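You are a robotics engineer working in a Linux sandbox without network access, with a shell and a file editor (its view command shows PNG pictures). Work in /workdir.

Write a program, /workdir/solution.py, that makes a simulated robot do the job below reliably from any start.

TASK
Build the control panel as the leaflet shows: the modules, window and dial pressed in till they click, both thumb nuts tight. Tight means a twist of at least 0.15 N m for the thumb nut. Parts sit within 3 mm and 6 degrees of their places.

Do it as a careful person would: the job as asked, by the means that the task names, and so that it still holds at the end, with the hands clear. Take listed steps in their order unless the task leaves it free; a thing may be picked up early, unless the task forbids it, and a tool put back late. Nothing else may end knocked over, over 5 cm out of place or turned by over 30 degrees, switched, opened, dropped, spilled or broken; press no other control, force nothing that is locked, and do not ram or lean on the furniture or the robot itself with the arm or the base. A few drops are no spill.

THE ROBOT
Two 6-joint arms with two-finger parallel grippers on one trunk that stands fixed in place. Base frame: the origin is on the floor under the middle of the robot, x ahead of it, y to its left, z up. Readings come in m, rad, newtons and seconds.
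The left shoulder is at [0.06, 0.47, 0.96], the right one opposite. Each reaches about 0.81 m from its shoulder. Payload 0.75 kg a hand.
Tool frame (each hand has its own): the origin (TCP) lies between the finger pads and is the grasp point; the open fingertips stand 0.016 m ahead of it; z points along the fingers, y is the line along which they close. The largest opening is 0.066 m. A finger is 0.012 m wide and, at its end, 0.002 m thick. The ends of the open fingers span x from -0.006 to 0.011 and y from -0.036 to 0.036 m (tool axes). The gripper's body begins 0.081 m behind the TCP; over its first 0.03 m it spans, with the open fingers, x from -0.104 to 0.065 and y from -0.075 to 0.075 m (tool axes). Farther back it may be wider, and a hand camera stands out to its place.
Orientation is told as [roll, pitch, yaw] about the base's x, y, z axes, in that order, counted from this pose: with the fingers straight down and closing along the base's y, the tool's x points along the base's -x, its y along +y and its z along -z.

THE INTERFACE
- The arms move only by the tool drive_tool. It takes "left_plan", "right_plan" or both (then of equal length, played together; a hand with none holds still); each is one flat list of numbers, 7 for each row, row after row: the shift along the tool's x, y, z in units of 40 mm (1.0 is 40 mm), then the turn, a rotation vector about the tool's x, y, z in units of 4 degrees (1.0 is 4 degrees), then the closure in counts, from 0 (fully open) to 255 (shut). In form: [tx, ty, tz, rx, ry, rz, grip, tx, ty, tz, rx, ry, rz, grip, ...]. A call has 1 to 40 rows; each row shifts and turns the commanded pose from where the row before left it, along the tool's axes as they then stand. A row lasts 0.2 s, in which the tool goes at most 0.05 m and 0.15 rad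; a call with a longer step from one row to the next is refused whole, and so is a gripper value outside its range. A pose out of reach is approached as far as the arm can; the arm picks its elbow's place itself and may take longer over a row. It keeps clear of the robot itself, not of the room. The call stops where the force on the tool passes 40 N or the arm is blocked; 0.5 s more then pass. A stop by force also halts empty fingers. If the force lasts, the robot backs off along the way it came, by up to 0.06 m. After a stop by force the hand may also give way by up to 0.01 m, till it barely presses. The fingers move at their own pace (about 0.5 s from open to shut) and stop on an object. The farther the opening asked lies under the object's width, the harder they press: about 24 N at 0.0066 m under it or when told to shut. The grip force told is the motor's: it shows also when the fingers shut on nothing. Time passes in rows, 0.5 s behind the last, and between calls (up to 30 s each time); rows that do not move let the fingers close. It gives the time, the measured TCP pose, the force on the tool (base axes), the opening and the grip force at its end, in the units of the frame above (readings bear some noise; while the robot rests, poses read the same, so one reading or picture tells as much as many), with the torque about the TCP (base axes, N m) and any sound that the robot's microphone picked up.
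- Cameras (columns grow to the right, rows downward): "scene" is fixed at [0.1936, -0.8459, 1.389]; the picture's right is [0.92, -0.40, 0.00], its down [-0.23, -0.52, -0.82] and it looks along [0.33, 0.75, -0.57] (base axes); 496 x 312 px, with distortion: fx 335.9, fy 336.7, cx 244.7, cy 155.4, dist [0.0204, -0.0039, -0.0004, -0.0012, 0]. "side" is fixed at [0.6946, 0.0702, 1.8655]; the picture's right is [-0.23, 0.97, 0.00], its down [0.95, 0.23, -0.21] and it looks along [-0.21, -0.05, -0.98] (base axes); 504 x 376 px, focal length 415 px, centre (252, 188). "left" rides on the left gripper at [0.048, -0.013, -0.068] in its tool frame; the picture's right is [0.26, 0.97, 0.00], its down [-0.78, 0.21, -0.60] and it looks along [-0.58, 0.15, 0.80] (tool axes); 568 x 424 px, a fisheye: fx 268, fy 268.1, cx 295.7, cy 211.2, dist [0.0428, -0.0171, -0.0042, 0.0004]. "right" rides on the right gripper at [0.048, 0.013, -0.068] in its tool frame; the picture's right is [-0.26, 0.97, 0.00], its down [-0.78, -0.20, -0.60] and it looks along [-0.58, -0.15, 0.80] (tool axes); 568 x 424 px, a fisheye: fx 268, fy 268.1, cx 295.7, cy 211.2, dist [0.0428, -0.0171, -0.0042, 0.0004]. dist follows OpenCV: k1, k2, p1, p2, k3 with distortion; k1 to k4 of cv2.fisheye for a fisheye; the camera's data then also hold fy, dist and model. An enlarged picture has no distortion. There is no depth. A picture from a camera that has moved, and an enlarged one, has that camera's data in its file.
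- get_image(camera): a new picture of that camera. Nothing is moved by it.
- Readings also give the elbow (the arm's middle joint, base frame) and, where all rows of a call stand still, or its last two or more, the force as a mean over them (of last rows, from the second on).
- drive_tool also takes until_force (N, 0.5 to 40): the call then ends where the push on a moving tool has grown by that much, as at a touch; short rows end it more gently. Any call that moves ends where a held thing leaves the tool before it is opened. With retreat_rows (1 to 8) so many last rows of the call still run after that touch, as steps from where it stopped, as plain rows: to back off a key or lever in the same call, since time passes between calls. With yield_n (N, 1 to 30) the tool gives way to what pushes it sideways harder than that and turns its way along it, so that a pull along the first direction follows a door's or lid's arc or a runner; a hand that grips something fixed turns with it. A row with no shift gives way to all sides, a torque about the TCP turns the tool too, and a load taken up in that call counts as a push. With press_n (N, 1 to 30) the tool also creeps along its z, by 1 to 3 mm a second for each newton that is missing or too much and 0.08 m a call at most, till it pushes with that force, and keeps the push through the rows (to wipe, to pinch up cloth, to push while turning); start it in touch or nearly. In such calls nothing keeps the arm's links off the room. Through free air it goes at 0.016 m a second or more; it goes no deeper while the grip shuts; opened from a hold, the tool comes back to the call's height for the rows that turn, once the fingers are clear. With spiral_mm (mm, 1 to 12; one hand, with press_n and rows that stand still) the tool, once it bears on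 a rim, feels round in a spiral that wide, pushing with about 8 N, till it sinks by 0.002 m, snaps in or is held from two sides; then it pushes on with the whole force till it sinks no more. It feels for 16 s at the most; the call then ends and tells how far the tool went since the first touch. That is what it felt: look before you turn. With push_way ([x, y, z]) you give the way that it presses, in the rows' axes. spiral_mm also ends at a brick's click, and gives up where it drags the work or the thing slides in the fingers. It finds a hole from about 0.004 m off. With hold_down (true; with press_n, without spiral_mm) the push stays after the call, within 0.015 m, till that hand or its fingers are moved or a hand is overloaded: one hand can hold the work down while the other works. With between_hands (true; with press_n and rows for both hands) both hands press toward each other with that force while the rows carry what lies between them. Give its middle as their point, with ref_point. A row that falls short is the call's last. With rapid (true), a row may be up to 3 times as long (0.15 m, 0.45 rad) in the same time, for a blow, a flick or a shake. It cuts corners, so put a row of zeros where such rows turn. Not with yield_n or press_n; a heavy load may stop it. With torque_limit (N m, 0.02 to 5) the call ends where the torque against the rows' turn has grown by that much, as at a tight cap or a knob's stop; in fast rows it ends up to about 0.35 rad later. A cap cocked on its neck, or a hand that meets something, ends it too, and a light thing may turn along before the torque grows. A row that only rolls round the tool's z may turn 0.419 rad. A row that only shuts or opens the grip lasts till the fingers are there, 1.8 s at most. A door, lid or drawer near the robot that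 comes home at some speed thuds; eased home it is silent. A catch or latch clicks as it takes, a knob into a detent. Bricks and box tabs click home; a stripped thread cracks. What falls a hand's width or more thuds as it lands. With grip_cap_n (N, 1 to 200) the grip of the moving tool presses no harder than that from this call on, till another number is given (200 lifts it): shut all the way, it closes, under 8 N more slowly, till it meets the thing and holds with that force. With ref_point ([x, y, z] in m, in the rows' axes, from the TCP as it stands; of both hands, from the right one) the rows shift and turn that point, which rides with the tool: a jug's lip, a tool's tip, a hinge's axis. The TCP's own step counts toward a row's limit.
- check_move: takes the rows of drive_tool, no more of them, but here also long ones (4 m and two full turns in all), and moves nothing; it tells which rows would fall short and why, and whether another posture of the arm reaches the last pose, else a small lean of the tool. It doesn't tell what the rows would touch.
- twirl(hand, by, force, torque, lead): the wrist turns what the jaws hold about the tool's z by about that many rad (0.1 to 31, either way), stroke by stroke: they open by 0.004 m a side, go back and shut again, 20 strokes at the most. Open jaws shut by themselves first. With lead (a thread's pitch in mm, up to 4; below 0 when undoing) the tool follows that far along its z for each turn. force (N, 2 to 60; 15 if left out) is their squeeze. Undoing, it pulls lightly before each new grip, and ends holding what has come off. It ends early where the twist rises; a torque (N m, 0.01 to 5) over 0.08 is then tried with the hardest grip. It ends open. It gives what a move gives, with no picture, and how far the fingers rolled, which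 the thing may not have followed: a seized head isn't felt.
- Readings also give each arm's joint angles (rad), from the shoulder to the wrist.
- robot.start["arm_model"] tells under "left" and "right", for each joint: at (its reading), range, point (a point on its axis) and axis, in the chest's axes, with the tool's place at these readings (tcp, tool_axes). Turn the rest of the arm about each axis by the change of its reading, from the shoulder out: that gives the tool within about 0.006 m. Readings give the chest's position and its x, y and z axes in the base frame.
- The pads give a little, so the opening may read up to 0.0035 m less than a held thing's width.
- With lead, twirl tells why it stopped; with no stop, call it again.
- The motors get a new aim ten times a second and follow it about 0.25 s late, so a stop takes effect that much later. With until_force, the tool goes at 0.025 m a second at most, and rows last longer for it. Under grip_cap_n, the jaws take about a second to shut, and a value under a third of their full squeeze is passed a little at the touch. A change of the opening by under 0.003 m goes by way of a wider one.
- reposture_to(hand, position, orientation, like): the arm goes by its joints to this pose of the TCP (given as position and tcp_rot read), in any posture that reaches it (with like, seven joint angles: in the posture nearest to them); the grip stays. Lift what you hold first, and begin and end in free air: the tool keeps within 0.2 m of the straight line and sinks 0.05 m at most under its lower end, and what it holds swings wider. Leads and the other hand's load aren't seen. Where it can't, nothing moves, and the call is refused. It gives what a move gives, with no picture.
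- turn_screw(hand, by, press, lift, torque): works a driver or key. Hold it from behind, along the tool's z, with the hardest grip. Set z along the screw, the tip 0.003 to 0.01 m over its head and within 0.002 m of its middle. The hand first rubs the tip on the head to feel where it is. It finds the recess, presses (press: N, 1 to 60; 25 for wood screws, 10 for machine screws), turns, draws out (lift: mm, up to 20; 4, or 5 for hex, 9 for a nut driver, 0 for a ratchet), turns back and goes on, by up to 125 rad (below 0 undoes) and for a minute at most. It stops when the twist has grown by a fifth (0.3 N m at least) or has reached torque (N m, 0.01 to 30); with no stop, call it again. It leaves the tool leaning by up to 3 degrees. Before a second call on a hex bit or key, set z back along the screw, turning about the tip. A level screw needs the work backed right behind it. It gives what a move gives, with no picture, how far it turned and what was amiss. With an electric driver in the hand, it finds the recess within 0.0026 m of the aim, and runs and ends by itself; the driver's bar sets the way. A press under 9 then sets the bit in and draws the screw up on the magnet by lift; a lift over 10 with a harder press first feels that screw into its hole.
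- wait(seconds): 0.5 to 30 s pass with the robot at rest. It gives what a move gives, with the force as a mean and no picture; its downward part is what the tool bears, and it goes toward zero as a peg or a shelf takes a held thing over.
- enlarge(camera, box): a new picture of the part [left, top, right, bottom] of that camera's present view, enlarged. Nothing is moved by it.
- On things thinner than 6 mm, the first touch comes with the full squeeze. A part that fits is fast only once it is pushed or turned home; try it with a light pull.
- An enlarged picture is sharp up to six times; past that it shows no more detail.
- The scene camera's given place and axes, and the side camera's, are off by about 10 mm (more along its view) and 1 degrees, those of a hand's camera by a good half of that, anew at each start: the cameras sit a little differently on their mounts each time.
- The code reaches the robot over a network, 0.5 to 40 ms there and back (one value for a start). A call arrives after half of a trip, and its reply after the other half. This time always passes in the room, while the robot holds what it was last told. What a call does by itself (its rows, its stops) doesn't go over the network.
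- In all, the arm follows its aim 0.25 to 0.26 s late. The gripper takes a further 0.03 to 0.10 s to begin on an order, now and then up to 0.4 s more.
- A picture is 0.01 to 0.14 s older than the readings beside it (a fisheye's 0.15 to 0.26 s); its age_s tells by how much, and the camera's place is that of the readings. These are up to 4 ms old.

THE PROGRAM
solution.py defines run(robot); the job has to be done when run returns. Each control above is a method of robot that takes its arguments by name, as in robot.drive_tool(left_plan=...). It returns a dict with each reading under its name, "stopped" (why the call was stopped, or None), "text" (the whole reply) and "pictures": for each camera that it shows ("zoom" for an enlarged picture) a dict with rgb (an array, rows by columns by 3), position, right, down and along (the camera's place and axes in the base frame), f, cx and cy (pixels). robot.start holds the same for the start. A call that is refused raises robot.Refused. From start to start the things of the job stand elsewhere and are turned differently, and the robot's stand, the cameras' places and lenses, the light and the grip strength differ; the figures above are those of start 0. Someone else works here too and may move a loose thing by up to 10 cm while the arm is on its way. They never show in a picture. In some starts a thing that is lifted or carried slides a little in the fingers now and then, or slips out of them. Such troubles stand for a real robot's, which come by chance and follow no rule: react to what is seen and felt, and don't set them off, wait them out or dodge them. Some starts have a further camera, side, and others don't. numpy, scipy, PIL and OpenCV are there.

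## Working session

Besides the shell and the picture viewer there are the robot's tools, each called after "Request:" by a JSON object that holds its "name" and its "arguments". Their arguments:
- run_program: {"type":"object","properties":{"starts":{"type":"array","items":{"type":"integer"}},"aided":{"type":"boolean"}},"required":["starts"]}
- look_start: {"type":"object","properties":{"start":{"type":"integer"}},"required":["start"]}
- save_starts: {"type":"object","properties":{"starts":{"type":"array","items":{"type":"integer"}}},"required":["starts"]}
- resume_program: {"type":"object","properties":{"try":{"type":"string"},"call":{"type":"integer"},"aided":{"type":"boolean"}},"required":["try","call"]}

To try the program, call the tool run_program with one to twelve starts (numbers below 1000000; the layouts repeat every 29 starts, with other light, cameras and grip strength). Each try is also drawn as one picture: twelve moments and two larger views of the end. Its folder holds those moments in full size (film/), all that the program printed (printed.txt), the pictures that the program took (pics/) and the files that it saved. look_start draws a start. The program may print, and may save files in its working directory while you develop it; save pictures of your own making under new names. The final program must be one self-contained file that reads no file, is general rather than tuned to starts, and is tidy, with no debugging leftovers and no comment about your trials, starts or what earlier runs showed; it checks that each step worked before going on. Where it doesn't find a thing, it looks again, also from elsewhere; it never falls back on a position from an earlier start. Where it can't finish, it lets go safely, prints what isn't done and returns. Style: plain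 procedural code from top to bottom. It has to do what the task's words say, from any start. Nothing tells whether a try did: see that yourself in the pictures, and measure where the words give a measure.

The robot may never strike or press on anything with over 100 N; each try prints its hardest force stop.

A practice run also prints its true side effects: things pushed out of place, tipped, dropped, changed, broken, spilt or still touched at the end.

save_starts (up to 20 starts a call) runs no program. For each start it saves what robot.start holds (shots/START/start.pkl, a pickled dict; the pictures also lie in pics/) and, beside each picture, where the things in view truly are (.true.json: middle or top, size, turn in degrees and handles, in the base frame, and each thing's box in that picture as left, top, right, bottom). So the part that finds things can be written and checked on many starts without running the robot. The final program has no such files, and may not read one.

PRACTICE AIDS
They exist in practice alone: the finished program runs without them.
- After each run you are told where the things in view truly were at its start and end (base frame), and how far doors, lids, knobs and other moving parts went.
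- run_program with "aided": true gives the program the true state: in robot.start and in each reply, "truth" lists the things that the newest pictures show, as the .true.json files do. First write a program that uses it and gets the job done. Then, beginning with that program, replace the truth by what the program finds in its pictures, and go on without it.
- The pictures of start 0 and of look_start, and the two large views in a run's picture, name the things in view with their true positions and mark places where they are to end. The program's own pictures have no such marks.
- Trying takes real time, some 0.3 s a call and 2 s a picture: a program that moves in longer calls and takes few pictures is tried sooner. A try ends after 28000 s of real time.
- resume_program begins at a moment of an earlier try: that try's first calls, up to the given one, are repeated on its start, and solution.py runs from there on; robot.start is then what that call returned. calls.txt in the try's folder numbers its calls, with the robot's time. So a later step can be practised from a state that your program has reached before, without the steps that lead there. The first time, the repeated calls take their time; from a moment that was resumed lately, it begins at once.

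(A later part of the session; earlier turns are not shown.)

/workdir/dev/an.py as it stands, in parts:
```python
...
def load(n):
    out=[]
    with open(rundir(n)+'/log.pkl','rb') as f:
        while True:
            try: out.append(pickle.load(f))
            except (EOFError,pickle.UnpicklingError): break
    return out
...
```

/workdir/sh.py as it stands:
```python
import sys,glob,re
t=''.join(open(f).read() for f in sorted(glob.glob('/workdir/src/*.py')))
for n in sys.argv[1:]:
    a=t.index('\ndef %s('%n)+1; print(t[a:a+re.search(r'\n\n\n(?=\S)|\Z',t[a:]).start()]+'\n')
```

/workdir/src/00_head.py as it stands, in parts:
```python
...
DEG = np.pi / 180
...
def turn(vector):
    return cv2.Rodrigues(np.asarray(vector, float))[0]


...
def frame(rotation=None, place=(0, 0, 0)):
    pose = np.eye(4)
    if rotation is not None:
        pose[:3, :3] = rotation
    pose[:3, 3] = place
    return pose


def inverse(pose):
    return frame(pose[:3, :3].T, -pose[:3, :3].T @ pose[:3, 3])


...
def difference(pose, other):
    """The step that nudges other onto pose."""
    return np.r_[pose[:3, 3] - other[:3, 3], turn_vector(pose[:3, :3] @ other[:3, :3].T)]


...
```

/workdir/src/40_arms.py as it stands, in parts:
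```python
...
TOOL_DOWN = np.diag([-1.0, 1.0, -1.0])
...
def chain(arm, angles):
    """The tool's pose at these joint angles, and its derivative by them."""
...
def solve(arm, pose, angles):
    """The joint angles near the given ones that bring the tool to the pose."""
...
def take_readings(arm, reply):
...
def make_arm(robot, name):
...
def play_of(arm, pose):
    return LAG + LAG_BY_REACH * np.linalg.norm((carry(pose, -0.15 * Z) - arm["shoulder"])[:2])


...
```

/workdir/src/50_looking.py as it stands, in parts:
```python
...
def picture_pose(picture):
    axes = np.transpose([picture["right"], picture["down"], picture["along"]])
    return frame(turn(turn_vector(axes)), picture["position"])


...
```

```bash
cd /workdir; cat tmp/lag2.py tmp/lag3.py; cat dev/lg.py; cat dev/an.py | head -40; cat mkres.py; ls runs | tail -14
```

```text
import sys,re,glob,numpy as np,pickle
np.set_printoptions(precision=1,suppress=True,linewidth=200)
sys.path.insert(0,'dev'); from an import load
out=[]
for d in sorted(glob.glob('runs/031_*'))+sorted(glob.glob('runs/030_*'))+sorted(glob.glob('runs/029_*')):
    try: L=load(d)
    except Exception as e: continue
    prev=-9
    for l in open(d+'/notes.txt'):
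        m=re.match(r'(\d+) +approach \[(.*?)\] \[(.*?)\]',l)
        if m:
            n=int(m.group(1))
            if n>=len(L): break
            name=[k for k in L[n][1] if 'plan' in k][0][:-5]
            k=n-1
            while name+'_joint angles' not in L[k][2]: k-=1
            q1=np.array(L[n][2][name+'_joint angles'])[[0,1,3,4,5,6]]; q0=np.array(L[k][2][name+'_joint angles'])[[0,1,3,4,5,6]]
            p=np.array(L[n][2][name+'_position']); sh=np.array([.06,.47 if name=='left' else -.47,.96])
            out.append((d[5:],name,n,n!=prev+1,np.array(m.group(2).split(),float),np.array(m.group(3).split(),float),q0,q1,p-sh,L[n][2][name+'_finger_gap'],L[n][2][name+'_grip_force']))
            prev=n
pickle.dump(out,open('tmp/lag2.pkl','wb')); print(len(out))
import pickle,numpy as np
np.set_printoptions(precision=1,suppress=True,linewidth=200)
D=pickle.load(open('tmp/lag2.pkl','rb'))
key=np.array([d[0]+d[1] for d in D]); first=np.array([d[3] for d in D]); miss=np.array([d[4] for d in D]); lag=np.array([d[5] for d in D]); dq=np.array([d[7]-d[6] for d in D])*1e3
r=np.array([np.hypot(*d[8][:2]) for d in D]); held=np.array([d[10]>8 for d in D]); q=np.array([d[7] for d in D])
def rep(name,m,j):
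    y=lag[m,j]; A=np.c_[np.ones(m.sum()),r[m]-.45]; c=np.linalg.lstsq(A,y,rcond=None)[0]; e=y-A@c
    ks=key[m]; med={k:np.median(e[ks==k]) for k in set(ks) if (ks==k).sum()>=5}
    w=np.array([e[i]-med[k] for i,k in enumerate(ks) if k in med])
    mad=lambda x:1.48*np.median(np.abs(x-np.median(x)))
    print(name,'j',j+1,'n',m.sum(),'coef',c,'total %.1f between %.1f within %.1f (sd %.1f)'%(mad(e),np.std(list(med.values())),mad(w),w.std()))
for j in range(6):
    rep('short+',~first&(dq[:,j]>2.5),j); rep('short-',~first&(dq[:,j]<-2.5),j); rep('first ',first,j)
for nm,m in (('first',first),('second',~first&np.roll(first,1)),('later',~first&~np.roll(first,1))):
    p=np.array([d[8] for d in D])[m]; u=p[:,:2]/r[m,None]; e=np.c_[(miss[m,:2]*u).sum(1),np.cross(u,miss[m,:2]),miss[m,2]]
    print(nm,m.sum(),'radial,tang,z median',np.median(e,0),'p16',np.percentile(e,16,0),'p84',np.percentile(e,84,0),'p98',np.percentile(e,[2,98],0).ravel())
# lg.py RUN START FROM TO : readings
import sys; sys.path.insert(0,'/workdir/dev')
import an,numpy as np
r,s,a,b=map(int,sys.argv[1:5]); L=an.load((r,s)); np.set_printoptions(precision=2,suppress=True,linewidth=200)
for n in range(a,b+1):
    name,kw,q,t=L[n]; h='left' if 'left_plan' in kw or kw.get('hand')=='left' else 'right'
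    if h+'_position' in q: print(n,name[:5],h[0],len(kw.get(h+'_plan',[]))//7,'t%.1f'%q['time'],np.round(np.array(q[h+'_position'])*1e3).astype(int),'F',np.round(q[h+'_ft_force']).astype(int),'T',np.array(q[h+'_torque']),'gap %.1f'%(q[h+'_finger_gap']*1e3),'g',q[h+'_grip_force'],'j',np.array(q[h+'_joint angles'])[4:])
import pickle,glob,numpy as np,json,cv2,sys
from scipy.spatial.transform import Rotation as Rot
sys.path.insert(0,'/workdir/tmp')
from mont import mont
np.set_printoptions(precision=3,suppress=True,linewidth=200)
def rundir(n):
    if isinstance(n,tuple): return glob.glob('/workdir/runs/%03d_start%d'%n)[0]
    return n if isinstance(n,str) else sorted(glob.glob('/workdir/runs/%03d_*'%n))[0]
def load(n):
    out=[]
    with open(rundir(n)+'/log.pkl','rb') as f:
        while True:
            try: out.append(pickle.load(f))
            except (EOFError,pickle.UnpicklingError): break
    return out
def fk(m,q,chest=(0,0,.96)):
    R=np.eye(3);t=np.zeros(3);A=[];P=[]
    for i in (0,1,3,4,5,6):
        a=np.array(m['axis'][i]);a/=np.linalg.norm(a);p=np.array(m['point'][i])
        A.append(R@a);P.append(R@p+t)
        Ri=Rot.from_rotvec(a*(q[i]-m['at'][i])).as_matrix()
        t=R@(p-Ri@p)+t;R=R@Ri
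    p=R@np.array(m['tcp'])+t
    A=np.array(A);P=np.array(P)
    J=np.vstack([np.cross(A,p-P).T,A.T])
    return p+chest,R@np.array(m['tool_axes']).T,J
def lib(pattern='[0-9]*'):
    g={}
    for f in sorted(glob.glob('/workdir/src/%s.py'%pattern)): exec(compile(open(f).read(),f,'exec'),g)
    return g
def pic(run,name):
    if isinstance(name,int): name='%03d_zoom'%name
    b=rundir(run)+'/pics/'+name
    p=json.load(open(b+'.json')); p['rgb']=cv2.imread(b+'.png')[...,::-1].copy()
    for k in ('position','right','down','along'): p[k]=np.array(p[k])
    T=np.eye(4); U,_,V=np.linalg.svd(np.array([p['right'],p['down'],p['along']]).T); T[:3,:3]=U@V; T[:3,3]=p['position']; p['T']=T
    return p
def truth(run):
    T={}
    for t in load(run)[0][2]['truth']: T.setdefault(t['name'],[]).append(t)
import sys,base64,glob
run,start,call,f=sys.argv[1:5]
s=''.join(open(x).read() for x in sorted(glob.glob('/workdir/src/*.py')))+open('/workdir/dev/log.py').read()+open(f).read()
s+='\nBLOB=%r\n'%base64.b64encode(open('/workdir/runs/%03d_start%s/state%04d.pkl'%(int(run),start,int(call)),'rb').read())
open('/workdir/solution.py','w').write(s)
031_start55
031_start56
032_start58
032_start59
032_start61
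032_start62
032_start68
032_start69
032_start71
032_start72
032_start74
032_start75
032_start79
032_start83
```

```bash
cd /workdir; cat src/45_planning.py; python3 sh.py look viewpoint park
```

```text
# ---------------------------------------------------------------- room to move

CELL = 1.5 * MM
MAP_CORNER = np.array([0.1, -0.9])
MAP_SPOTS = MAP_CORNER + CELL * np.moveaxis(np.mgrid[:600, :1200], 0, -1)
PAD = np.array([3, 0, 12.5]) * MM
# Corners of a finger in the tool's frame, y counted from its pad: at its tip, then farther back.
FINGER = np.array([[-1.06, 0, 14.85], [9.0, 0, 14.85], [8.8, 2.1, 14.85], [-1.06, 2.1, 14.85],
                   [-13.5, 3.4, -20], [16, 3.4, -20], [15.7, 17.6, -20], [-13.5, 17.6, -20]]) * MM
FINGER_SKIN = np.array([point for ring in np.linspace(FINGER[:4], 1.5 * FINGER[4:] - 0.5 * FINGER[:4], 17) for k in range(4)
                        for point in np.linspace(ring[k], ring[k - 1], 2 + int(np.abs(ring[k] - ring[k - 1]).max() / 0.0045))[1:]])
KNUCKLE = np.array([[-13.5, 3.4, -20], [16, 3.4, -20], [19, 14, -26], [19, 45, -26], [27, 45, -42],
                    [27, 12, -42], [-26, 7, -55], [22, 7, -55], [-20, 45, -55]]) * MM
PALM = np.array([(x, y, z) for x, z in ((-104, -81), (-110, -111), (-40, -81), (65, -81), (75, -111))
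                 for y in (-75, -45, -15, 15, 45, 75)] + [(60, -15, -62), (60, 15, -62)]) * MM


def pivoted(vector):
    """A turn about the point between the pads, in the tool's frame."""
    return frame(turn(vector), PAD - turn(vector) @ PAD)


def on_finger(points, side, gap):
    return (points + gap / 2 * Y) * [1, side, 1]


def hand_points(gap):
    """Points on the outside of the hand, in the tool's frame."""
    return np.vstack([on_finger(FINGER_SKIN, -1, gap), on_finger(FINGER_SKIN, 1, gap), PALM])


def cells(points):
    index = np.round((points[..., :2] - MAP_CORNER) / CELL).astype(int).clip(0, np.array(MAP_SPOTS.shape[:2]) - 1)
    return index[..., 0], index[..., 1]


def stamp(heights, model, pose):
    """Raises a map of heights by a model."""
    rows, columns = cells(carry(pose, model["corners"]))
    box = np.s_[rows.min():rows.max() + 1, columns.min():columns.max() + 1]
    tops = top_heights(model, pose, MAP_SPOTS[box].reshape(-1, 2))
    heights[box] = np.maximum(heights[box], tops.reshape(heights[box].shape))


def height_map(bench, without=()):
    """The heights of the bench and of all that is known to lie on it, apart from the given things."""
    heights = bench["fixtures"].copy()
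    for thing in bench["things"]:
        if thing["pose"] is not None and not any(thing is other for other in without):
            stamp(heights, thing["model"], thing["pose"])
    return heights


def widened(heights, margin):
    size = 2 * round(margin * MM / CELL) + 1
    return cv2.dilate(heights, cv2.getStructuringElement(cv2.MORPH_ELLIPSE, (size, size)))


def danger_zones(heights):
    """Maps to keep above, each with the cost of a millimetre below it."""
    return [(heights, 2.0), (widened(heights, 3), 0.35), (widened(heights, 7.5), 0.08)]


def crowding(zones, tool, gap):
    """The cost of the hand's nearness to other things."""
    points = carry(tool, hand_points(gap))
    points[-len(PALM):, 2] -= 5 * MM
    index = cells(points)
    return sum(cost * np.clip((heights[index] - points[:, 2]).max() / MM, 0, 6 + 10 * cost) for heights, cost in zones)


# ---------------------------------------------------------------- planning grips and stopovers

STOPOVER_COST = 2.5
HOPELESS = 1e3


def strain(arm, tools, shifts=np.zeros(3)):
    """The cost of holding the tool at each of these poses, moved by the shifts."""
    side, along = tools[..., :3, 0], tools[..., :3, 2]
    wrist = tools[..., :3, 3] - TOOL_LENGTH * along - arm["shoulder"] + shifts
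    span = np.hypot(wrist[..., 0], wrist[..., 1])
    length = np.hypot(span, wrist[..., 2])
    rise, crook = np.arctan2(wrist[..., 2], span), np.arccos(np.minimum(length / ARM_LENGTH, 1))
    forearm = wrist * (np.cos(rise - crook) / span)[..., None]
    forearm[..., 2] = np.sin(rise - crook)
    bend = np.arccos((forearm * along).sum(-1).clip(-1, 1)) / DEG
    roll = np.abs(np.arctan2((forearm * tools[..., :3, 1]).sum(-1), -(forearm * side).sum(-1))) / DEG
    lean = np.arccos((-along[..., 2]).clip(-1, 1)) / DEG
    excess = ((length - 0.574) / 0.012, (0.26 - span) / 0.025, (18 - (rise + crook) / DEG) / 3, (35 - bend) / 10,
              (bend - 105) / 7, (roll - 135) / 10, np.minimum(0.19 - wrist[..., 0], -0.02 - wrist[..., 2]) / 0.015,
              (0.16 - np.linalg.norm(from_rack(arm, tools, shifts), axis=-1)) / 0.01)
    return (lean / 25) ** 2 + (roll / 220) ** 2 + sum(np.maximum(e, 0) ** 4 for e in excess)


def grips_of(thing):
    """All ways to grip a thing: the tool's poses in its frame, and the widths and drawbacks."""
    tools, details = [], []
    for middle, yaws, width, drawback in thing["pinches"]:
        for yaw in yaws:
            for pitch in np.arange(-180, 180, 10 if len(yaws) > 2 else 5):
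                rotation = turn(Z * yaw * DEG) @ turn(Y * pitch * DEG) @ TOOL_DOWN
                tools.append(frame(rotation, np.array(middle) * MM - rotation @ PAD))
                details.append((width * MM, drawback))
    return np.array(tools), *np.transpose(details)


def stopovers(bench, thing, heights):
    """Where the thing could be put down: for each of some poses, the shifts that give room, and their costs."""
    model, station = thing["model"], bench["station"]
    large = model["radius"] > 0.1
    x, y = np.mgrid[-0.4:0.41:0.03, -0.2:0.09:0.03].reshape(2, -1)
    spots = np.vstack([carry(station, np.c_[x, y, 0 * x]), thing["origin"][:3, 3]])
    floor, heights = bench["fixtures"] if large else ground(station, MAP_SPOTS), heights.copy()
    for pose in bench["lane"]:
        stamp(heights, LANE, pose)
    free = (heights < floor + MM) & (heights < station[2, 3] + 0.012) & (large | (floor > station[2, 3] - MM))
    room = cv2.distanceTransform(free.astype(np.uint8), cv2.DIST_L2, 3) * CELL
    upright = thing["origin"][2, 2] > 0.7
    result = []
    for up in [Z] if upright else [Z, X, -X, Y, -Y][:5 if thing["folds"] == 1 else 4 if thing["folds"] else 2]:
        for yaw in np.arange(0, 1 if up[2] and len(thing["alike"]) >= 24 else 360, 15) * DEG + yaw_of(thing["origin"]):
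            pose = resting(model, turn(Z * yaw) @ upward(up), np.zeros(2), 0)
            low, high = model["corners"][[0, -1]]
            body = np.stack(np.meshgrid(*map(np.linspace, low, high, (model["size"] / 0.009).astype(int) + 2)), -1)
            index = cells(spots[:, None] + carry(pose, body.reshape(-1, 3)))
            margins = room[index].min(1)
            shifts = np.c_[spots[:, :2], floor[index].max(1)]
            costs = ((0.008 if large else 0.016) / (margins + 1e-4)) ** 2
            costs += 3 * (floor[index] < station[2, 3] - MM).mean(1) + 2 * (model["size"] @ np.abs(up) > 0.04)
            if (costs < 4).any():
                result.append((pose, shifts[costs < 4], costs[costs < 4]))
    return result


def opening(width, play):
    return min(width + 2 * play * MM, FULL_GAP)


def seating_costs(arm, thing, goals, grips, widths, zones):
    """For each grip the cost of bringing the thing to the handiest of the goals, and which one that is."""
    tools = goals[:, None] @ grips
    costs = 1.5 * strain(arm, tools)
    for i, j in np.argwhere(costs < 15):
        costs[i, j] += crowding(zones, shifted(tools[i, j], 2.5 * MM * Z), opening(widths[j], 2))
        if ENTRY[thing["name"]] < 5:
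            costs[i, j] += 2 * crowding(zones[:1], shifted(tools[i, j], 0.5 * MM * Z), widths[j])
    return np.where(costs < 15, costs, HOPELESS).min(0), costs.argmin(0)


def plan_route(bench, thing, goals):
    """The cheapest way to get the thing to a goal, by way of stopovers where one grip can't do it.

    Gives the first grip, and the stopovers with what it costs to go on from each.
    """
    arms, heights = bench["arms"], height_map(bench, [thing])
    zones = danger_zones(heights)
    grips, widths, drawbacks = grips_of(thing)
    some_goals = goals if len(goals) < 24 else goals[:1]
    onward = np.array([seating_costs(arm, thing, some_goals, grips, widths, zones)[0] for arm in arms]) + drawbacks
    stops = []
    for pose, shifts, costs in stopovers(bench, thing, heights):
        tools = pose @ grips
        usable = np.flatnonzero((tools[:, 2, :3] @ PALM.T).min(1) + tools[:, 2, 3] > 3 * MM)
        holding = np.array([strain(arm, tools[usable], shifts[:, None]) for arm in arms])
        if len(usable):
            stops.append({"pose": pose, "shifts": shifts, "costs": costs, "usable": usable, "holding": holding})
    for _ in range(4):
        for stop in stops:
            usable, holding = stop["usable"], stop["holding"]
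            stop["onward"] = (holding + onward[:, None, usable]).min((0, 2)) + stop["costs"] + STOPOVER_COST
            through = (holding + stop["onward"][:, None]).min(1) + drawbacks[usable]
            onward[:, usable] = np.minimum(onward[:, usable], through)
    return best_grip(bench, thing, onward, danger_zones(height_map(bench)) if is_large(thing) else zones), stops


def best_grip(bench, thing, onward, zones):
    """The cheapest grip on the thing as it lies. Where need be the hand is canted, and the thing gives way."""
    grips, widths, _ = grips_of(thing)
    cants = np.arange(-30, 31, 7.5)
    tools = thing["pose"] @ grips[:, None] @ np.array([pivoted(X * cant * DEG) for cant in cants])
    costs = np.array([strain(arm, tools) for arm in bench["arms"]]) + onward[..., None] + np.abs(cants) / 5
    best = {"cost": HOPELESS}
    for k, i, j in np.transpose(np.unravel_index(np.argsort(costs, axis=None)[:1500], costs.shape)):
        if costs[k, i, j] > best["cost"]:
            break
        failures = sum(np.exp(-np.sum((tools[i, j, :3, :3] - tried) ** 2) / 0.3) for tried in thing["failed"])
        for play, drawback in ((8, 0), (4.5, 0.5)):
            gap = opening(widths[i], play)
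            for rise in (0, 2):
                tool = shifted(tools[i, j], rise * MM * Z)
                cost = costs[k, i, j] + 2 * failures + drawback + rise / 3 + crowding(zones, tool, gap)
                if cost < best["cost"]:
                    best = {"cost": cost, "arm": bench["arms"][k], "reach": inverse(thing["pose"]) @ tool,
                            "grip": grips[i], "width": widths[i], "gap": gap}
    return best


def best_stopover(bench, hold):
    """The cheapest stopover for the thing in the hand: its cost and the thing's pose there."""
    thing, options = hold["thing"], []
    for stop in hold["stops"]:
        poses = stop["pose"] @ thing["alike"][::1 + thing["reversible"]]
        costs = strain(hold["arm"], poses @ hold["grip"], stop["shifts"][:, None]) + stop["onward"][:, None]
        options += [(costs[i, j], shifted(poses[j], stop["shifts"][i])) for i, j in enumerate(costs.argmin(1))]
    zones, gap = danger_zones(height_map(bench, [thing])), opening(hold["width"], 5)
    options = [(cost + crowding(zones, pose @ hold["grip"], gap), pose)
               for cost, pose in sorted(options, key=lambda o: o[0])[:300]]
    return min(options, key=lambda o: o[0], default=(HOPELESS, thing["origin"]))
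def look(arm, points, margin=0.0):
    """An enlarged picture of the points, and of margin metres round them, ready for fitting."""
    lens = arm["lens"]
    mount = camera_mount(arm, arm["errors"])
    seen = carry(inverse(tool_pose(arm) @ mount), np.atleast_2d(points))
    angle = np.arctan2(np.linalg.norm(seen[:, :2], axis=1), seen[:, 2])[:, None].clip(0, 1.2)
    radius = lens["f"] * angle * np.polyval([*lens["dist"][::-1], 1], angle ** 2)
    pixels = [lens["cx"], lens["cy"]] + radius * unit(seen[:, :2])
    border = lens["f"] * np.arctan(margin / np.linalg.norm(seen, axis=1, keepdims=True))
    height, width = lens["rgb"].shape[:2]
    low = np.clip((pixels - border).min(0), [50, 0], [width - 110, height - 80])
    high = np.clip((pixels + border).max(0), low + 80, [width - 30, height])
    picture = arm["robot"].enlarge(camera=arm["name"], box=[float(v) for v in (*low, *high)])["pictures"]["zoom"]
    aim = arm["angles"] + arm["lag"]
    arm["angles"] = solve(arm, picture_pose(picture) @ inverse(arm["mount"]), arm["angles"])
    arm["lag"] = aim - arm["angles"]
    view = dict(make_view(picture, tool_pose(arm) @ mount), target=np.atleast_2d(points).mean(0), white=arm["white"])
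    covered = np.zeros(view["free"].shape, np.uint8)
    for side in (-1, 1):
        for piece in (FINGER, KNUCKLE):
            corners = project(view, carry(inverse(mount), on_finger(piece, side, arm["gap"])))
            cv2.fillConvexPoly(covered, cv2.convexHull(corners.clip(-2e4, 2e4).astype(np.int32)), 1)
    view["free"] = cv2.distanceTransform(1 - covered, cv2.DIST_L2, 3) > 2 + 0.006 * view["f"]
    return view

def viewpoint(arm, target, distance, twist=0.0, lean=-12.0, roll=0.0, slant=20.0):
    """A pose in reach from which the camera sees the target, slant degrees off the fingers' direction.

    The tool leans outward by lean degrees, or by more where the target is too far for that.
    """
    eye = camera_mount(arm, arm["errors"])[:3, 3]
    spot = eye + distance * (np.cos(slant * DEG) * Z - np.sin(slant * DEG) * unit(eye * [1, 1, 0]))
    outward = unit((target - arm["shoulder"]) * [1, 1, 0])
    for lean in np.arange(lean, 60, 2):
        leaning = (lean * np.cross(-Z, outward) + roll * outward) * DEG
        pose = posed(arm, target, leaning, twist * DEG)
        pose = shifted(pose, target - carry(pose, spot))
        if stretch(arm, pose) < REACH - 0.015:
            break
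    return pose

def park(arm):
    """Takes the arm up and aside, clear of the other one."""
    pose = tool_pose(arm)
    wrist = carry(pose, -TOOL_LENGTH * Z) - arm["shoulder"]
    raised = unit(wrist * [1, 1, 0]) * min(np.linalg.norm(wrist[:2]), 0.53) + max(wrist[2], 0.13) * Z
    home = posed(arm, arm["shoulder"] + [0.28, 0, 0.02], np.zeros(3), 0.0)
    if np.linalg.norm(difference(home, pose)[:3]) > 0.04:
        move(arm, shifted(pose, raised - wrist), home)
```

```bash
cd /workdir; cat > dev/cmd.py <<'E'
# reconstruct commanded joint paths for all drive calls -> tmp/cmd_RUN.pkl
import sys,glob,pickle,numpy as np
sys.path.insert(0,'/workdir/dev'); import an
g=an.lib(); globals().update(g)
class R: pass
out={}
for d in sorted(glob.glob('/workdir/runs/%s_*'%sys.argv[1])):
    L=an.load(d); r=R(); r.start=L[0][2]
    arms={n:make_arm(r,n) for n in('left','right')}; cmd={n:None for n in arms}; rows=[]
    kinds={}
    for l in open(d+'/notes.txt'):
        w=l.split()
        if w and w[0].isdigit() and len(w)>1 and w[1]!='TEXT': kinds.setdefault(int(w[0]),w[1])
    for n,(name,kw,q,t) in enumerate(L):
        if name=='reposture_to':
            h=kw['hand']; cmd[h]=frame(Rotation.from_euler('xyz',kw['orientation']).as_matrix()@TOOL_DOWN,kw['position']); take_readings(arms[h],q)
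        elif name=='drive_tool':
            h=[k for k in kw if 'plan' in k][0][:-5]; a=arms[h]; q0=a['angles'].copy(); take_readings(a,q)
            if q['stopped'] or 'out of reach' in q['text']: cmd[h]=None
            if cmd[h] is None: continue
            P=np.reshape(kw[h+'_plan'],(-1,7)); poses=[cmd[h]]
            for p in P: poses.append(poses[-1]@frame(turn(p[3:6]*4*DEG),p[:3]*.04))
            cmd[h]=poses[-1]; path=[]; x=a['angles']
            for p in poses[::-1][:14]: x=solve(a,p,x); path.insert(0,x)
            rows.append(dict(n=n,arm=h,kind=kinds.get(n,''),q0=q0,q1=a['angles'].copy(),path=np.array(path),rows=len(P),t=q['time'],F=np.r_[q[h+'_ft_force'],q[h+'_torque']],J=chain(a,a['angles'])[1],
               play=play_of(a,a['read']) if 'play' not in a else 0,pose=a['read'],sh=a['shoulder'],gap=a['gap'],gf=q[h+'_grip_force'],next=L[n+1][0] if n+1<len(L) else ''))
        elif name=='enlarge' and rows and rows[-1]['n']==n-1 and kw['camera']==rows[-1]['arm']:
            a=arms[kw['camera']]; rows[-1]['q2']=solve(a,picture_pose(q['pictures']['zoom'])@inverse(a['mount']),a['angles'])
    out[d.split('/')[-1]]=rows; print(d,len(rows))
pickle.dump(out,open('/workdir/tmp/cmd_%s.pkl'%sys.argv[1],'wb'))
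E
time python3 dev/cmd.py 032
```

```text
/workdir/runs/032_start58 1021
/workdir/runs/032_start59 1156
/workdir/runs/032_start61 1254
/workdir/runs/032_start62 1296
/workdir/runs/032_start68 1140
/workdir/runs/032_start69 1238
/workdir/runs/032_start71 861
/workdir/runs/032_start72 1004
/workdir/runs/032_start74 799
/workdir/runs/032_start75 691
/workdir/runs/032_start79 988
/workdir/runs/032_start83 1182
real	0m33.712s
user	0m33.573s
sys	0m0.144s
```

```bash
cd /workdir; cat > tmp/l4.py <<'E'
import pickle,numpy as np
np.set_printoptions(precision=1,suppress=True,linewidth=220)
D=pickle.load(open('tmp/cmd_032.pkl','rb'))
mad=lambda x:1.48*np.median(np.abs(x-np.median(x)))
# long free moves followed by a picture
for j in range(6):
  print('joint',j+1)
  for sgn in (-1,1):
    s=''
    W=[]
    for k,R in D.items():
        for arm in('left','right'):
            e=[]
            for r in R:
                if r['arm']!=arm or not (r['next']=='enlarge' or r['kind']=='approach'): continue
                p=r['path'][:,j]; d=p[-1]-p
                # monotone run length at the end
                run=0
                for i in range(len(p)-2,-1,-1):
                    if sgn*(p[i+1]-p[i])<-2e-4: break
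                    run=sgn*d[i]
                if run>0.05: e.append((p[-1]-r['q1'][j]-r['play'][(sgn+1)//2,j])*1e3)
            e=np.array(e)
            s+=' %5.1f'%np.median(e) if len(e)>4 else '     .'
            if len(e)>4: W+=list(e-np.median(e))
        s+='|'
    print(sgn,s,'within %.1f'%mad(np.array(W)))
print([k[-2:] for k in D])
E
python3 tmp/l4.py
```

```text
joint 1
-1    1.0   1.5|   2.3   2.9|   2.4   2.4|   2.4   3.9|   3.8   3.3|  -0.2   1.7|   1.2   1.7|   2.1   2.7|   0.0   1.9|   2.2   1.2|   5.5   3.2|   0.9   2.6| within 2.9
1    0.3  -3.3|  -3.0  -2.8|  -4.1  -4.1|  -1.0  -2.8|  -1.3  -2.0|  -3.0  -2.1|   0.3  -4.3|  -3.7  -2.5|  -1.2  -1.7|  -3.8  -3.6|  -1.1  -2.7|   0.1  -3.0| within 2.9
joint 2
-1    2.6   2.1|   2.0   1.7|   6.4  -1.8|  -1.3   1.2|   2.0   4.0|   1.6   3.4|  -5.0   0.7|   3.4   3.4|   1.5   2.1|   1.1   3.7|   2.7   2.6|   4.0   1.7| within 4.3
1   -0.4   1.5|  -0.4   0.7|   4.8   1.6|  -3.3  -1.7|   1.2   2.3|  -0.9   1.6|  -4.6  -0.8|   2.8  -0.1|  -1.2   0.1|   2.4   1.4|   2.1   1.5|   0.7   1.5| within 4.9
joint 3
-1   -0.7  -2.1|   2.9  -2.2|  -3.0   3.3|   6.3   2.1|   0.7  -3.6|   8.3  -5.9|   3.1   0.1|  -1.6  -1.9|  -1.8  -1.7|  -6.4  -3.3|   0.6  -0.1|  -1.4   4.2| within 9.1
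1   -0.5  -6.0|   2.6  -0.8|  -4.0   3.0|   4.8  -1.0|   2.9   0.0|  10.5  -2.1|   7.7   3.1|  -2.6  -2.2|   0.0  -0.6|  -0.9   0.6|  -0.9  -1.5|  -3.1   3.6| within 6.2
joint 4
-1    0.8   2.2|  -0.3   1.2|   0.6     .|   1.7   1.9|   2.5   1.5|   2.8   2.3|  -1.3   1.9|  -0.2   0.6|  -0.7   1.6|   1.1   0.2|  -2.0  -1.0|  -0.5   1.0| within 3.2
1    1.9   1.6|   0.9  -1.4|   0.8   0.3|   1.4   0.4|   4.1   3.2|   6.2   1.3|  -0.6   3.5|   1.8   2.3|   0.9  -1.3|     .   0.8|  -0.8  -3.7|   3.7   0.2| within 3.0
joint 5
-1    0.2   2.9|  -1.9   1.9|   1.8  -2.3|  -0.2   0.5|  -1.7   0.5|  -7.4   1.4|  -2.2  -0.7|   4.3   2.6|   2.4   1.0|   3.6   3.5|  -3.4   4.0|   3.1  -2.1| within 5.4
1    1.5   3.2|  -3.2   0.3|   1.1   0.3|  -5.1  -0.1|  -1.4   0.6|  -7.9   4.1|  -3.5  -0.9|   3.2  -0.4|   2.5   2.2|   2.8   3.3|  -1.8   2.2|   2.7  -2.6| within 6.3
joint 6
-1   -2.5  -0.5|  -1.7  -1.5|  -2.7  -1.6|  -2.0   0.1|  -1.3  -0.3|  -3.5  -1.7|   0.6  -3.9|  -1.6  -1.9|  -2.9  -2.4|  -1.5  -2.0|  -0.7  -1.1|   0.3  -0.9| within 3.9
1    1.2   0.0|   0.1   0.2|   1.1   0.5|   2.2   2.3|  -1.7   2.1|  -1.0   1.8|   8.4   1.2|   1.2   1.5|   1.4  -0.6|   1.6  -0.8|   3.0   1.3|   1.6   0.9| within 3.9
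['58', '59', '61', '62', '68', '69', '71', '72', '74', '75', '79', '83']
```

```bash
cd /workdir; cat > tmp/l5.py <<'E'
import pickle,numpy as np
np.set_printoptions(precision=2,suppress=True,linewidth=220)
D=pickle.load(open('tmp/cmd_032.pkl','rb'))
mad=lambda x:1.48*np.median(np.abs(x-np.median(x,0)),0)
for k,R in list(D.items())[:6]:
    for arm in('left','right'):
        S=[r for r in R if r['arm']==arm and r['kind'] not in('turn',) and abs(r['q1'][4])>.4]
        lag=np.array([r['path'][-1]-r['q1'] for r in S]); tau=np.array([r['J'].T@r['F'] for r in S])
        out=[]
        for j in range(6):
            c=np.polyfit(lag[:,j],-tau[:,j],1); e=-tau[:,j]-np.polyval(c,lag[:,j]); out.append('%4.0f %5.2f r%.2f'%(c[0],c[1],np.corrcoef(lag[:,j],-tau[:,j])[0,1]))
        dq=np.array([r['q2']-r['q1'] for r in S if 'q2' in r])*1e3
        print(k[-2:],arm[0],len(S),' | '.join(out),'pic-dq',mad(dq))
E
python3 tmp/l5.py; grep -l "wait" dev/e*.py; grep -c wait runs/0{0,1}*/calls.txt | grep -v ":0"
```

```text
58 l 263   31 -0.01 r0.31 |   25  0.44 r0.20 |  116  1.22 r0.52 |   -0 -0.00 r-0.01 |  -16 -0.08 r-0.05 |   11  0.00 r0.67 pic-dq [0.63 2.53 4.36 0.88 2.18 1.21]
58 r 623   34 -0.05 r0.39 |   55  1.09 r0.39 |  114  1.52 r0.48 |    3 -0.01 r0.06 |    3 -0.08 r0.01 |    8 -0.02 r0.53 pic-dq [0.45 1.1  2.15 1.24 1.72 1.24]
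59 l 496   52 -0.02 r0.49 |   49  0.81 r0.36 |  183  0.65 r0.61 |   -3  0.01 r-0.06 |   13 -0.07 r0.04 |    7  0.02 r0.57 pic-dq [0.96 3.28 5.85 1.6  2.76 1.75]
59 r 514   50  0.04 r0.52 |   40  0.61 r0.33 |  171  1.58 r0.62 |   -0  0.00 r-0.01 |  -22 -0.07 r-0.06 |   10  0.00 r0.67 pic-dq [0.48 0.84 1.41 1.27 1.47 1.06]
61 l 1072   45  0.07 r0.52 |   20  0.17 r0.21 |   85  1.31 r0.45 |   11  0.01 r0.19 |  -13 -0.09 r-0.05 |   11  0.01 r0.64 pic-dq [1.28 1.91 2.74 1.72 2.01 1.5 ]
61 r 59   34  0.06 r0.37 |   48  0.83 r0.42 |   64  0.14 r0.28 |   -9 -0.03 r-0.18 |   39 -0.11 r0.14 |    9 -0.01 r0.59 pic-dq [0.26 0.89 1.98 0.62 1.1  0.96]
62 l 642   61  0.09 r0.50 |   12  0.30 r0.13 |   65 -0.07 r0.46 |   -1 -0.00 r-0.02 |  -47  0.19 r-0.24 |    6  0.01 r0.62 pic-dq [1.35 2.51 5.14 1.05 3.18 1.49]
62 r 543   57 -0.02 r0.43 |   26  0.45 r0.24 |   94  0.70 r0.45 |    6  0.02 r0.11 |  -21  0.03 r-0.08 |   12 -0.01 r0.70 pic-dq [0.45 1.03 2.08 1.05 2.   1.25]
68 l 486   33 -0.02 r0.37 |   22  0.31 r0.19 |  167  0.81 r0.60 |    6 -0.04 r0.13 |  -11 -0.01 r-0.03 |    7  0.00 r0.52 pic-dq [1.19 1.63 3.17 1.08 2.14 1.51]
68 r 501   63  0.08 r0.36 |   20  0.27 r0.17 |  165  1.51 r0.62 |    5 -0.01 r0.08 |   -4  0.01 r-0.01 |   12 -0.00 r0.72 pic-dq [0.46 1.16 2.2  1.06 1.72 1.07]
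69 l 728   44  0.13 r0.46 |   20  0.57 r0.19 |   89  0.40 r0.42 |    0  0.02 r0.01 |  -27  0.46 r-0.12 |    6  0.03 r0.50 pic-dq [0.98 2.01 3.9  1.   2.19 1.57]
69 r 346   48 -0.02 r0.56 |   42  0.46 r0.34 |  180  1.86 r0.62 |    7  0.00 r0.15 |  -30 -0.21 r-0.08 |   12 -0.00 r0.75 pic-dq [0.51 1.13 2.3  1.1  1.77 1.31]
dev/e1.py
dev/e14.py
dev/e6.py
runs/004_start0/calls.txt:1
runs/005_start0/calls.txt:3
runs/005_start1/calls.txt:3
runs/005_start2/calls.txt:3
runs/005_start3/calls.txt:3
runs/010_start0/calls.txt:3
```

```bash
cd /workdir; cat > tmp/l6.py <<'E'
import sys,glob,pickle,numpy as np
sys.path.insert(0,'/workdir/dev'); import an
g=an.lib(); globals().update(g)
np.set_printoptions(precision=1,suppress=True,linewidth=220)
class R: pass
L=an.load((32,59)); r=R(); r.start=L[0][2]; arms={n:make_arm(r,n) for n in('left','right')}
c=0
for n,(name,kw,q,t) in enumerate(L):
    if name=='enlarge' and L[n-1][0]=='drive_tool' and n>150:
        a=arms[kw['camera']]; take_readings(a,L[n-1][2]); p=q['pictures']['zoom']
        T=picture_pose(p)@inverse(a['mount']); d=difference(T,a['read'])
        print(n,a['name'][0],d*1e3,(solve(a,T,a['angles'])-a['angles'])*1e3,'age',p.get('age_s'),q.get('time'),L[n-1][2]['time'],np.array(L[n-1][2][a['name']+'_ft_force'])); c+=1
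        if c>24: break
print(q.keys(),p.keys(),q['text'])
# idle arm readings
for n in range(150,175):
    q=L[n][2]
    if 'left_position' in q: print(n,list(L[n][1])[0][0],q['time'],np.array(q['left_position'])*1e3,np.array(q['left_ft_force']),np.array(q['right_position'])*1e3,np.array(q['right_ft_force']))
E
python3 tmp/l6.py
```

```text
151 r [-0.1  0.5  0.4  2.2  1.6 -1.4] [ 0.3 -0.2 -0.5  2.4  0.8  0.9] age 0.213 None 252.8 [ 6.3  5.7 -6.3]
155 r [ 0.3  0.7  0.5  2.9  1.3 -0.1] [-0.1  0.9 -2.5  2.3  2.4  0. ] age 0.194 None 257.4 [ 6.5  4.8 -8.7]
159 r [ 0.3  0.5  0.2  1.6  1.4 -1.3] [ 0.1  3.9 -8.5  0.3  4.6  2.6] age 0.206 None 262.3 [11.8  8.2 -5.4]
180 r [0.  0.5 0.1 1.7 1.4 0.7] [-0.2  1.5 -2.8  2.7  1.4 -1.4] age 0.206 None 289.0 [10.8 11.3 -1.5]
182 r [ 0.  -0.2  0.3  1.4 -0.1 -1.5] [-0.5 -1.2  1.5  1.  -1.1  0.7] age 0.207 None 292.2 [-6.  -4.3  2.1]
190 r [ 0.1  0.1  0.1  0.9  0.8 -0.4] [-0.4  0.5 -1.1  1.2  0.5 -0.1] age 0.215 None 303.6 [-11.6 -10.5  -1.8]
193 l [ 0.9 -0.5  0.1 -1.4  0.4 -1.2] [-0.8  4.1 -8.1  1.6  3.5 -2.4] age 0.228 None 310.8 [-12.1  11.4   0.5]
195 l [ 0.5 -0.2  0.1 -0.7 -0.2 -0.5] [-0.5  1.8 -3.9  0.4  1.6 -1. ] age 0.233 None 313.9 [-6.9  3.9  1.6]
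200 l [ 0.1 -0.2  0.3 -0.8  0.1  0.1] [-0.1  0.2 -1.6  0.7  0.9 -0.1] age 0.246 None 319.1 [-1.5  0.7 -5.8]
202 l [ 0.5 -0.5  0.1 -1.3 -0.3 -0.1] [ 0.2  1.1 -2.5  1.5  0.8 -0.9] age 0.222 None 321.9 [ 0.8 -1.8  2.7]
209 l [ 0.7 -0.5  0.4 -1.1  0.8 -0.9] [-0.5  3.2 -7.4  2.   4.4 -1.8] age 0.228 None 331.0 [-14.4   9.    1.2]
221 l [ 0.9 -0.9  0.1 -0.6  0.6  0.1] [ -0.4   6.3 -12.    1.    5.7  -0.4] age 0.223 None 346.4 [-7.9  8.5 -0.4]
223 l [ 0.8 -0.6  0.3 -0.8  0.1 -0.4] [-0.3  4.5 -9.8  0.9  5.  -0.8] age 0.243 None 349.0 [-6.5  5.5  1.2]
232 l [ 0.7 -1.   0.4 -2.   0.7 -1. ] [-0.5  4.8 -9.8  2.6  4.  -1.9] age 0.247 None 360.2 [ 7.8 -9.3 -1.9]
234 l [ 0.5  0.1  0.1  0.3 -1.5 -0.2] [-0.   0.5 -1.  -0.4 -0.9 -0. ] age 0.254 None 364.5 [-8.5 -0.5  2.1]
236 l [ 0.6 -0.3  0.4 -1.2  1.2  0.9] [ 0.2  1.1 -3.8  1.6  3.8  0.1] age 0.254 None 368.6 [0.5 0.8 3.3]
241 l [ 0.7 -0.9  0.3 -0.3  0.5  0.3] [ 1.9  1.2 -3.7  0.3  3.   2. ] age 0.234 None 373.9 [-0.8  0.7 -5.8]
243 l [ 0.4 -0.5  0.1 -1.3  0.2  0.3] [-0.4  2.3 -4.9  1.   1.7 -0.4] age 0.238 None 377.9 [-10.3  15.4   1.2]
250 l [ 0.9 -0.8  0.6 -1.2  2.8 -0.9] [ -1.6   5.9 -13.4   3.2   8.2  -3. ] age 0.222 None 386.6 [  7.6 -10.3  -2.5]
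253 r [ 0.1  0.6  0.3  1.2  1.4 -0.4] [-0.2  2.1 -5.   1.9  2.7 -0.2] age 0.2 None 395.9 [ -9.7 -14.    0.9]
257 r [ 0.2 -0.   0.1  2.  -0.4 -0.4] [-0.7 -1.2  2.3  1.  -2.9 -0.7] age 0.211 None 400.4 [ 0.7  0.2 -5.2]
259 r [ 0.2 -0.1  0.1  0.7 -0.4 -1.9] [-0.4 -0.  -0.3  0.2 -0.3  1.5] age 0.207 None 404.1 [-15.1 -10.5   0.7]
276 l [ 0.3 -0.3  0.2  0.8 -0.2 -1.1] [ 0.7  0.8 -2.1 -0.8  1.2 -0.2] age 0.254 None 423.6 [-14.5   1.4  -0.3]
278 l [-1.2 -0.7  0.   2.6  1.1  0.6] [ 2.  -4.5  7.7 -1.9 -3.9  1.8] age 0.254 None 429.0 [ 0.9 -0.2  3.1]
283 l [-1.3 -0.4  0.   3.2  0.5  0. ] [ 1.4 -5.4  9.6 -2.4 -4.9  0.3] age 0.241 None 434.6 [ 5.8  1.1 -5.5]
dict_keys(['stopped', 'text', '1.56 times; it has an f, cx and cy of its own', 'truth', 'pictures']) dict_keys(['position', 'right', 'down', 'along', 'f', 'cx', 'cy', 'age_s']) 1.56 times; it has an f, cx and cy of its own
150 r 252.8 [342.4 468.  984.3] [0.2 0.4 0.7] [451.  -97.3 818.3] [ 6.3  5.7 -6.3]
152 r 254.4 [342.4 468.  984.3] [ 0.4 -0.7  0.3] [451.9 -96.5 782.8] [-6.7 -3.   4.7]
153 r 255.7 [342.4 468.  984.3] [ 0.4 -0.1  0.3] [453.1 -96.2 783.3] [-3.9 -2.4  5.3]
154 r 257.4 [342.4 468.  984.3] [0.3 0.2 0.5] [452.3 -98.5 810.1] [ 6.5  4.8 -8.7]
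156 r 260.2 [342.4 468.  984.3] [ 0.5 -0.7 -0.1] [614.9 -24.  822.9] [-2.7 -3.4  0.1]
157 h 261.0 [342.4 468.  984.3] [1.2 0.  0.1] [612.9 -25.6 815. ] [-0.8  0.   4.8]
158 r 262.3 [342.4 468.  984.3] [-0.2 -0.7  0.9] [618.7 -23.3 829.5] [11.8  8.2 -5.4]
160 r 264.2 [342.4 468.  984.3] [-0.6 -0.3 -1.3] [603.3 -34.8 818. ] [13.4 12.1 -7.5]
161 r 265.0 [342.4 468.  984.3] [-0.4 -0.5 -0.8] [604.4 -34.3 819.7] [ 1.4  0.  -6.2]
162 r 265.7 [342.4 468.  984.3] [-0.1  0.2  0.4] [603.3 -34.3 818.3] [10.7 12.5 -8.4]
163 r 266.4 [342.4 468.  984.3] [-0.6  0.4  0. ] [604.2 -35.3 819. ] [ 1.4  0.4 -7. ]
164 r 267.1 [342.4 468.  984.3] [-0.1  0.5  0. ] [604.8 -34.6 821. ] [-0.2  0.5 -7.7]
165 r 268.7 [342.4 468.  984.3] [ 0.2 -0.1  0.3] [599.2 -36.3 805.8] [12.5 11.4 -8.5]
166 r 269.6 [342.4 468.  984.3] [-0.5  1.   1.6] [601.8 -36.7 801.5] [-7.2 -6.9  4.9]
167 r 271.1 [342.4 468.  984.3] [ 0.7  0.1 -0.2] [606.5 -34.8 797.4] [-11.1 -10.    3.9]
168 r 273.1 [342.4 468.  984.3] [-0.2 -0.3 -0.4] [611.  -34.2 786.4] [19.3 14.2 -7.9]
169 r 274.0 [342.4 468.  984.3] [0.6 0.3 0.4] [610.4 -34.5 781.3] [-10.4  -9.    2.6]
170 r 274.9 [342.4 468.  984.3] [ 0.9 -0.2 -0.5] [610.  -34.7 778.5] [1.  1.7 3.3]
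171 r 275.8 [342.4 468.  984.3] [0.3 0.1 0.7] [610.5 -34.7 778.4] [-7.5 -5.4  4.4]
172 r 277.9 [342.4 468.  984.3] [-0.3 -0.1 -0.4] [610.7 -34.6 778. ] [17.8 12.  -4.4]
173 r 280.5 [342.4 468.  984.3] [ 0.  -1.1 -0.6] [611.7 -34.2 778. ] [16.1 11.5 -3.4]
174 r 283.4 [342.4 468.  984.3] [-0.4  0.   0.1] [612.4 -33.8 777.9] [14.5 11.1 -2.1]
```

```bash
cd /workdir; cat dev/e6.py | head -50; cat > tmp/l7.py <<'E'
import sys,glob,pickle,numpy as np
sys.path.insert(0,'/workdir/dev'); import an
np.set_printoptions(precision=1,suppress=True,linewidth=220)
L=an.load((10,0))
for n,(name,kw,q,t) in enumerate(L[:22]):
    if 'left_position' in q: print(n,name[:4],[len(v)//7 if isinstance(v,list) else v for v in kw.values()],q['time'],np.array(q['right_position'])*1e3,np.array(q['right_ft_force']),np.array(q['right_joint angles'])*1e3)
L=an.load((32,59))
for n in range(189,200):
    q=L[n][2]
    if 'left_position' in q: print(n,list(L[n][1])[0][0],q['time'],np.array(q['left_position'])*1e3,np.array(q['left_ft_force']),np.array(q['right_position'])*1e3,np.array(q['right_ft_force']))
E
python3 tmp/l7.py
```

```text
def raw(arm,qs,rest=0):
    r=drive(arm,qs,rest); arm['lag']=qs[-1]-arm['angles']; return r
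def run(robot):
    robot=Log(robot); rng=np.random.default_rng(0)
    o=make_arm(robot,'left'); move(o,posed(o,np.array([.35,.45,1.]),0*Z,0))
    arm=make_arm(robot,'right'); s=-1
    tilt=15*DEG; r=.56+.2*np.sin(tilt); d=np.array([.7,-s*.714,0])
    P=posed(arm,arm['shoulder']+r*d-.11*Z,np.cross(-Z,d)*tilt,0)
    q=solve(arm,P,solve(arm,P,arm['angles'])); raw(arm,list(np.linspace(arm['angles'],q,10)[1:]),2); print(q)
    def show(t,c): print(t,np.round((c-q)*1e3).astype(int),np.round((arm['angles']-q)*1e3,1),np.round((np.array(robot.last['right_joint angles'])[JOINTS]-q)*1e3).astype(int),np.round(difference(tool_pose(arm),P)[:3]*1e3,1),robot.last['right_ft_force'])
    show('0',q)
    for i in range(3): take_readings(arm,robot.wait(seconds=3)); arm['lag']=q-arm['angles']; show('w',q)
    for j,st in ((0,2),(1,6),(2,6),(3,3),(4,3)):
        for k in list(range(1,7))+list(range(5,-9,-1))+list(range(-7,1)):
            c=q.copy(); c[j]+=k*st*1e-3; raw(arm,[c]); show('j%d'%(j+1),c)
0 star [] 0.0 [ 278.4  -76.1 1052.5] [ 0.  -0.7  0.5] [1065.  339.    0. 1134.    0. 1689. 1059.]
1 driv [7] 2.0 [ 278.3  -76.1 1052.5] [1.4 3.3 2.2] [1065.  339.    0. 1134.    0. 1689. 1059.]
2 driv [11] 4.7 [485.4 -31.1 850.1] [-11.4 -10.6   1.5] [ 799.  873.    0.  913.    3. 1105.   12.]
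3 wait [3] 8.2 [485.8 -30.8 850.2] [-8.9 -9.9  0.7] [ 799.  873.    0.  911.    2. 1103.   12.]
4 wait [3] 11.7 [486.5 -30.1 849.8] [-12.1  -9.9   0.4] [ 799.  878.    0.  904.    5. 1107.    3.]
5 wait [3] 15.2 [486.8 -30.  849.9] [-9.4 -8.9  0.5] [ 799.  878.    0.  901.    5. 1107.    3.]
6 driv [1] 15.9 [486.7 -30.1 849.9] [-9.7 -9.4  0. ] [ 799.  878.    0.  901.    5. 1107.    3.]
7 driv [1] 16.6 [486.7 -30.1 849.9] [-3.8 -3.4  0.8] [ 799.  878.    0.  901.    5. 1107.    3.]
8 driv [1] 17.3 [486.6 -30.  849.8] [-0.2 -0.5  1.1] [ 799.  878.    0.  902.    5. 1107.    0.]
9 driv [1] 18.0 [486.7 -29.8 849.8] [3.3 3.8 1.7] [ 799.  878.    0.  902.    5. 1105.    0.]
10 driv [1] 18.7 [486.4 -29.6 849.5] [6.2 5.4 0.8] [ 799.  878.    0.  904.    5. 1103.    0.]
11 driv [1] 19.4 [486.1 -28.9 849.4] [5.6 5.2 1.3] [ 801.  878.    0.  906.    5. 1100.    0.]
12 driv [1] 20.2 [486.  -28.9 849.2] [1.6 1.9 1.3] [ 801.  878.    0.  906.    5. 1100.    0.]
13 driv [1] 21.0 [485.8 -28.9 848.9] [7.3 7.1 1. ] [ 801.  878.    0.  906.    5. 1100.   -3.]
14 driv [1] 21.7 [485.6 -29.1 848.4] [ 4.8  5.2 -0.6] [ 801.  878.    0.  908.    5. 1100.   -3.]
15 driv [1] 22.4 [485.6 -29.1 848.4] [2.8 2.5 0.8] [ 801.  878.    0.  908.    5. 1100.   -3.]
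16 driv [1] 23.1 [485.4 -29.3 847.9] [6.6 7.7 1.7] [ 801.  878.    0.  909.    5. 1098.   -3.]
17 driv [1] 23.8 [484.7 -30.  846.5] [8.3 7.9 0.8] [ 801.  878.    0.  915.    5. 1098.   -3.]
18 driv [1] 24.5 [485.8 -31.3 846.5] [2.9 3.9 0.9] [ 798.  878.    0.  915.    5. 1098.   -3.]
19 driv [1] 25.2 [486.3 -31.7 846.4] [5.4 6.9 0.5] [ 798.  878.    0.  915.    5. 1096.   -3.]
20 driv [1] 25.9 [487.2 -32.5 846.3] [ 3.9  5.3 -0.7] [ 796.  878.    0.  915.    5. 1096.   -3.]
21 driv [1] 26.8 [487.9 -33.8 846.3] [1.7 2.9 1.1] [ 792.  878.    0.  915.    7. 1100.   -3.]
189 r 303.6 [342.4 468.  984.3] [-0.5  0.7 -0.1] [489.8 -66.  926.2] [-11.6 -10.5  -1.8]
191 r 307.2 [342.4 468.  984.3] [0.2 0.6 0.5] [ 334.7 -473.3  983.3] [ 8.3 -0.7 -0.6]
192 l 310.8 [497.3  95.4 828.8] [-12.1  11.4   0.5] [ 334.3 -473.9  983.2] [4.9 0.3 0. ]
194 l 313.9 [500.3  95.8 809.3] [-6.9  3.9  1.6] [ 334.  -473.9  983.2] [ 4.8 -0.2 -0.1]
196 l 315.4 [496.5  95.9 775.2] [-4.3  4.3  3. ] [ 333.9 -473.9  983.2] [ 4.8 -0.2 -0.1]
197 l 316.1 [498.4  96.3 776.7] [ 14.3 -14.   -4. ] [ 333.9 -473.9  983.2] [ 4.8  0.4 -0.9]
198 l 317.4 [498.8  97.3 777.2] [ 5.8 -5.4 -0.3] [ 333.8 -474.   983.2] [4.1 0.5 0.1]
199 l 319.1 [499.3  97.3 807.5] [-1.5  0.7 -5.8] [ 333.5 -474.1  983.4] [ 4.4 -0.1 -0.9]
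```

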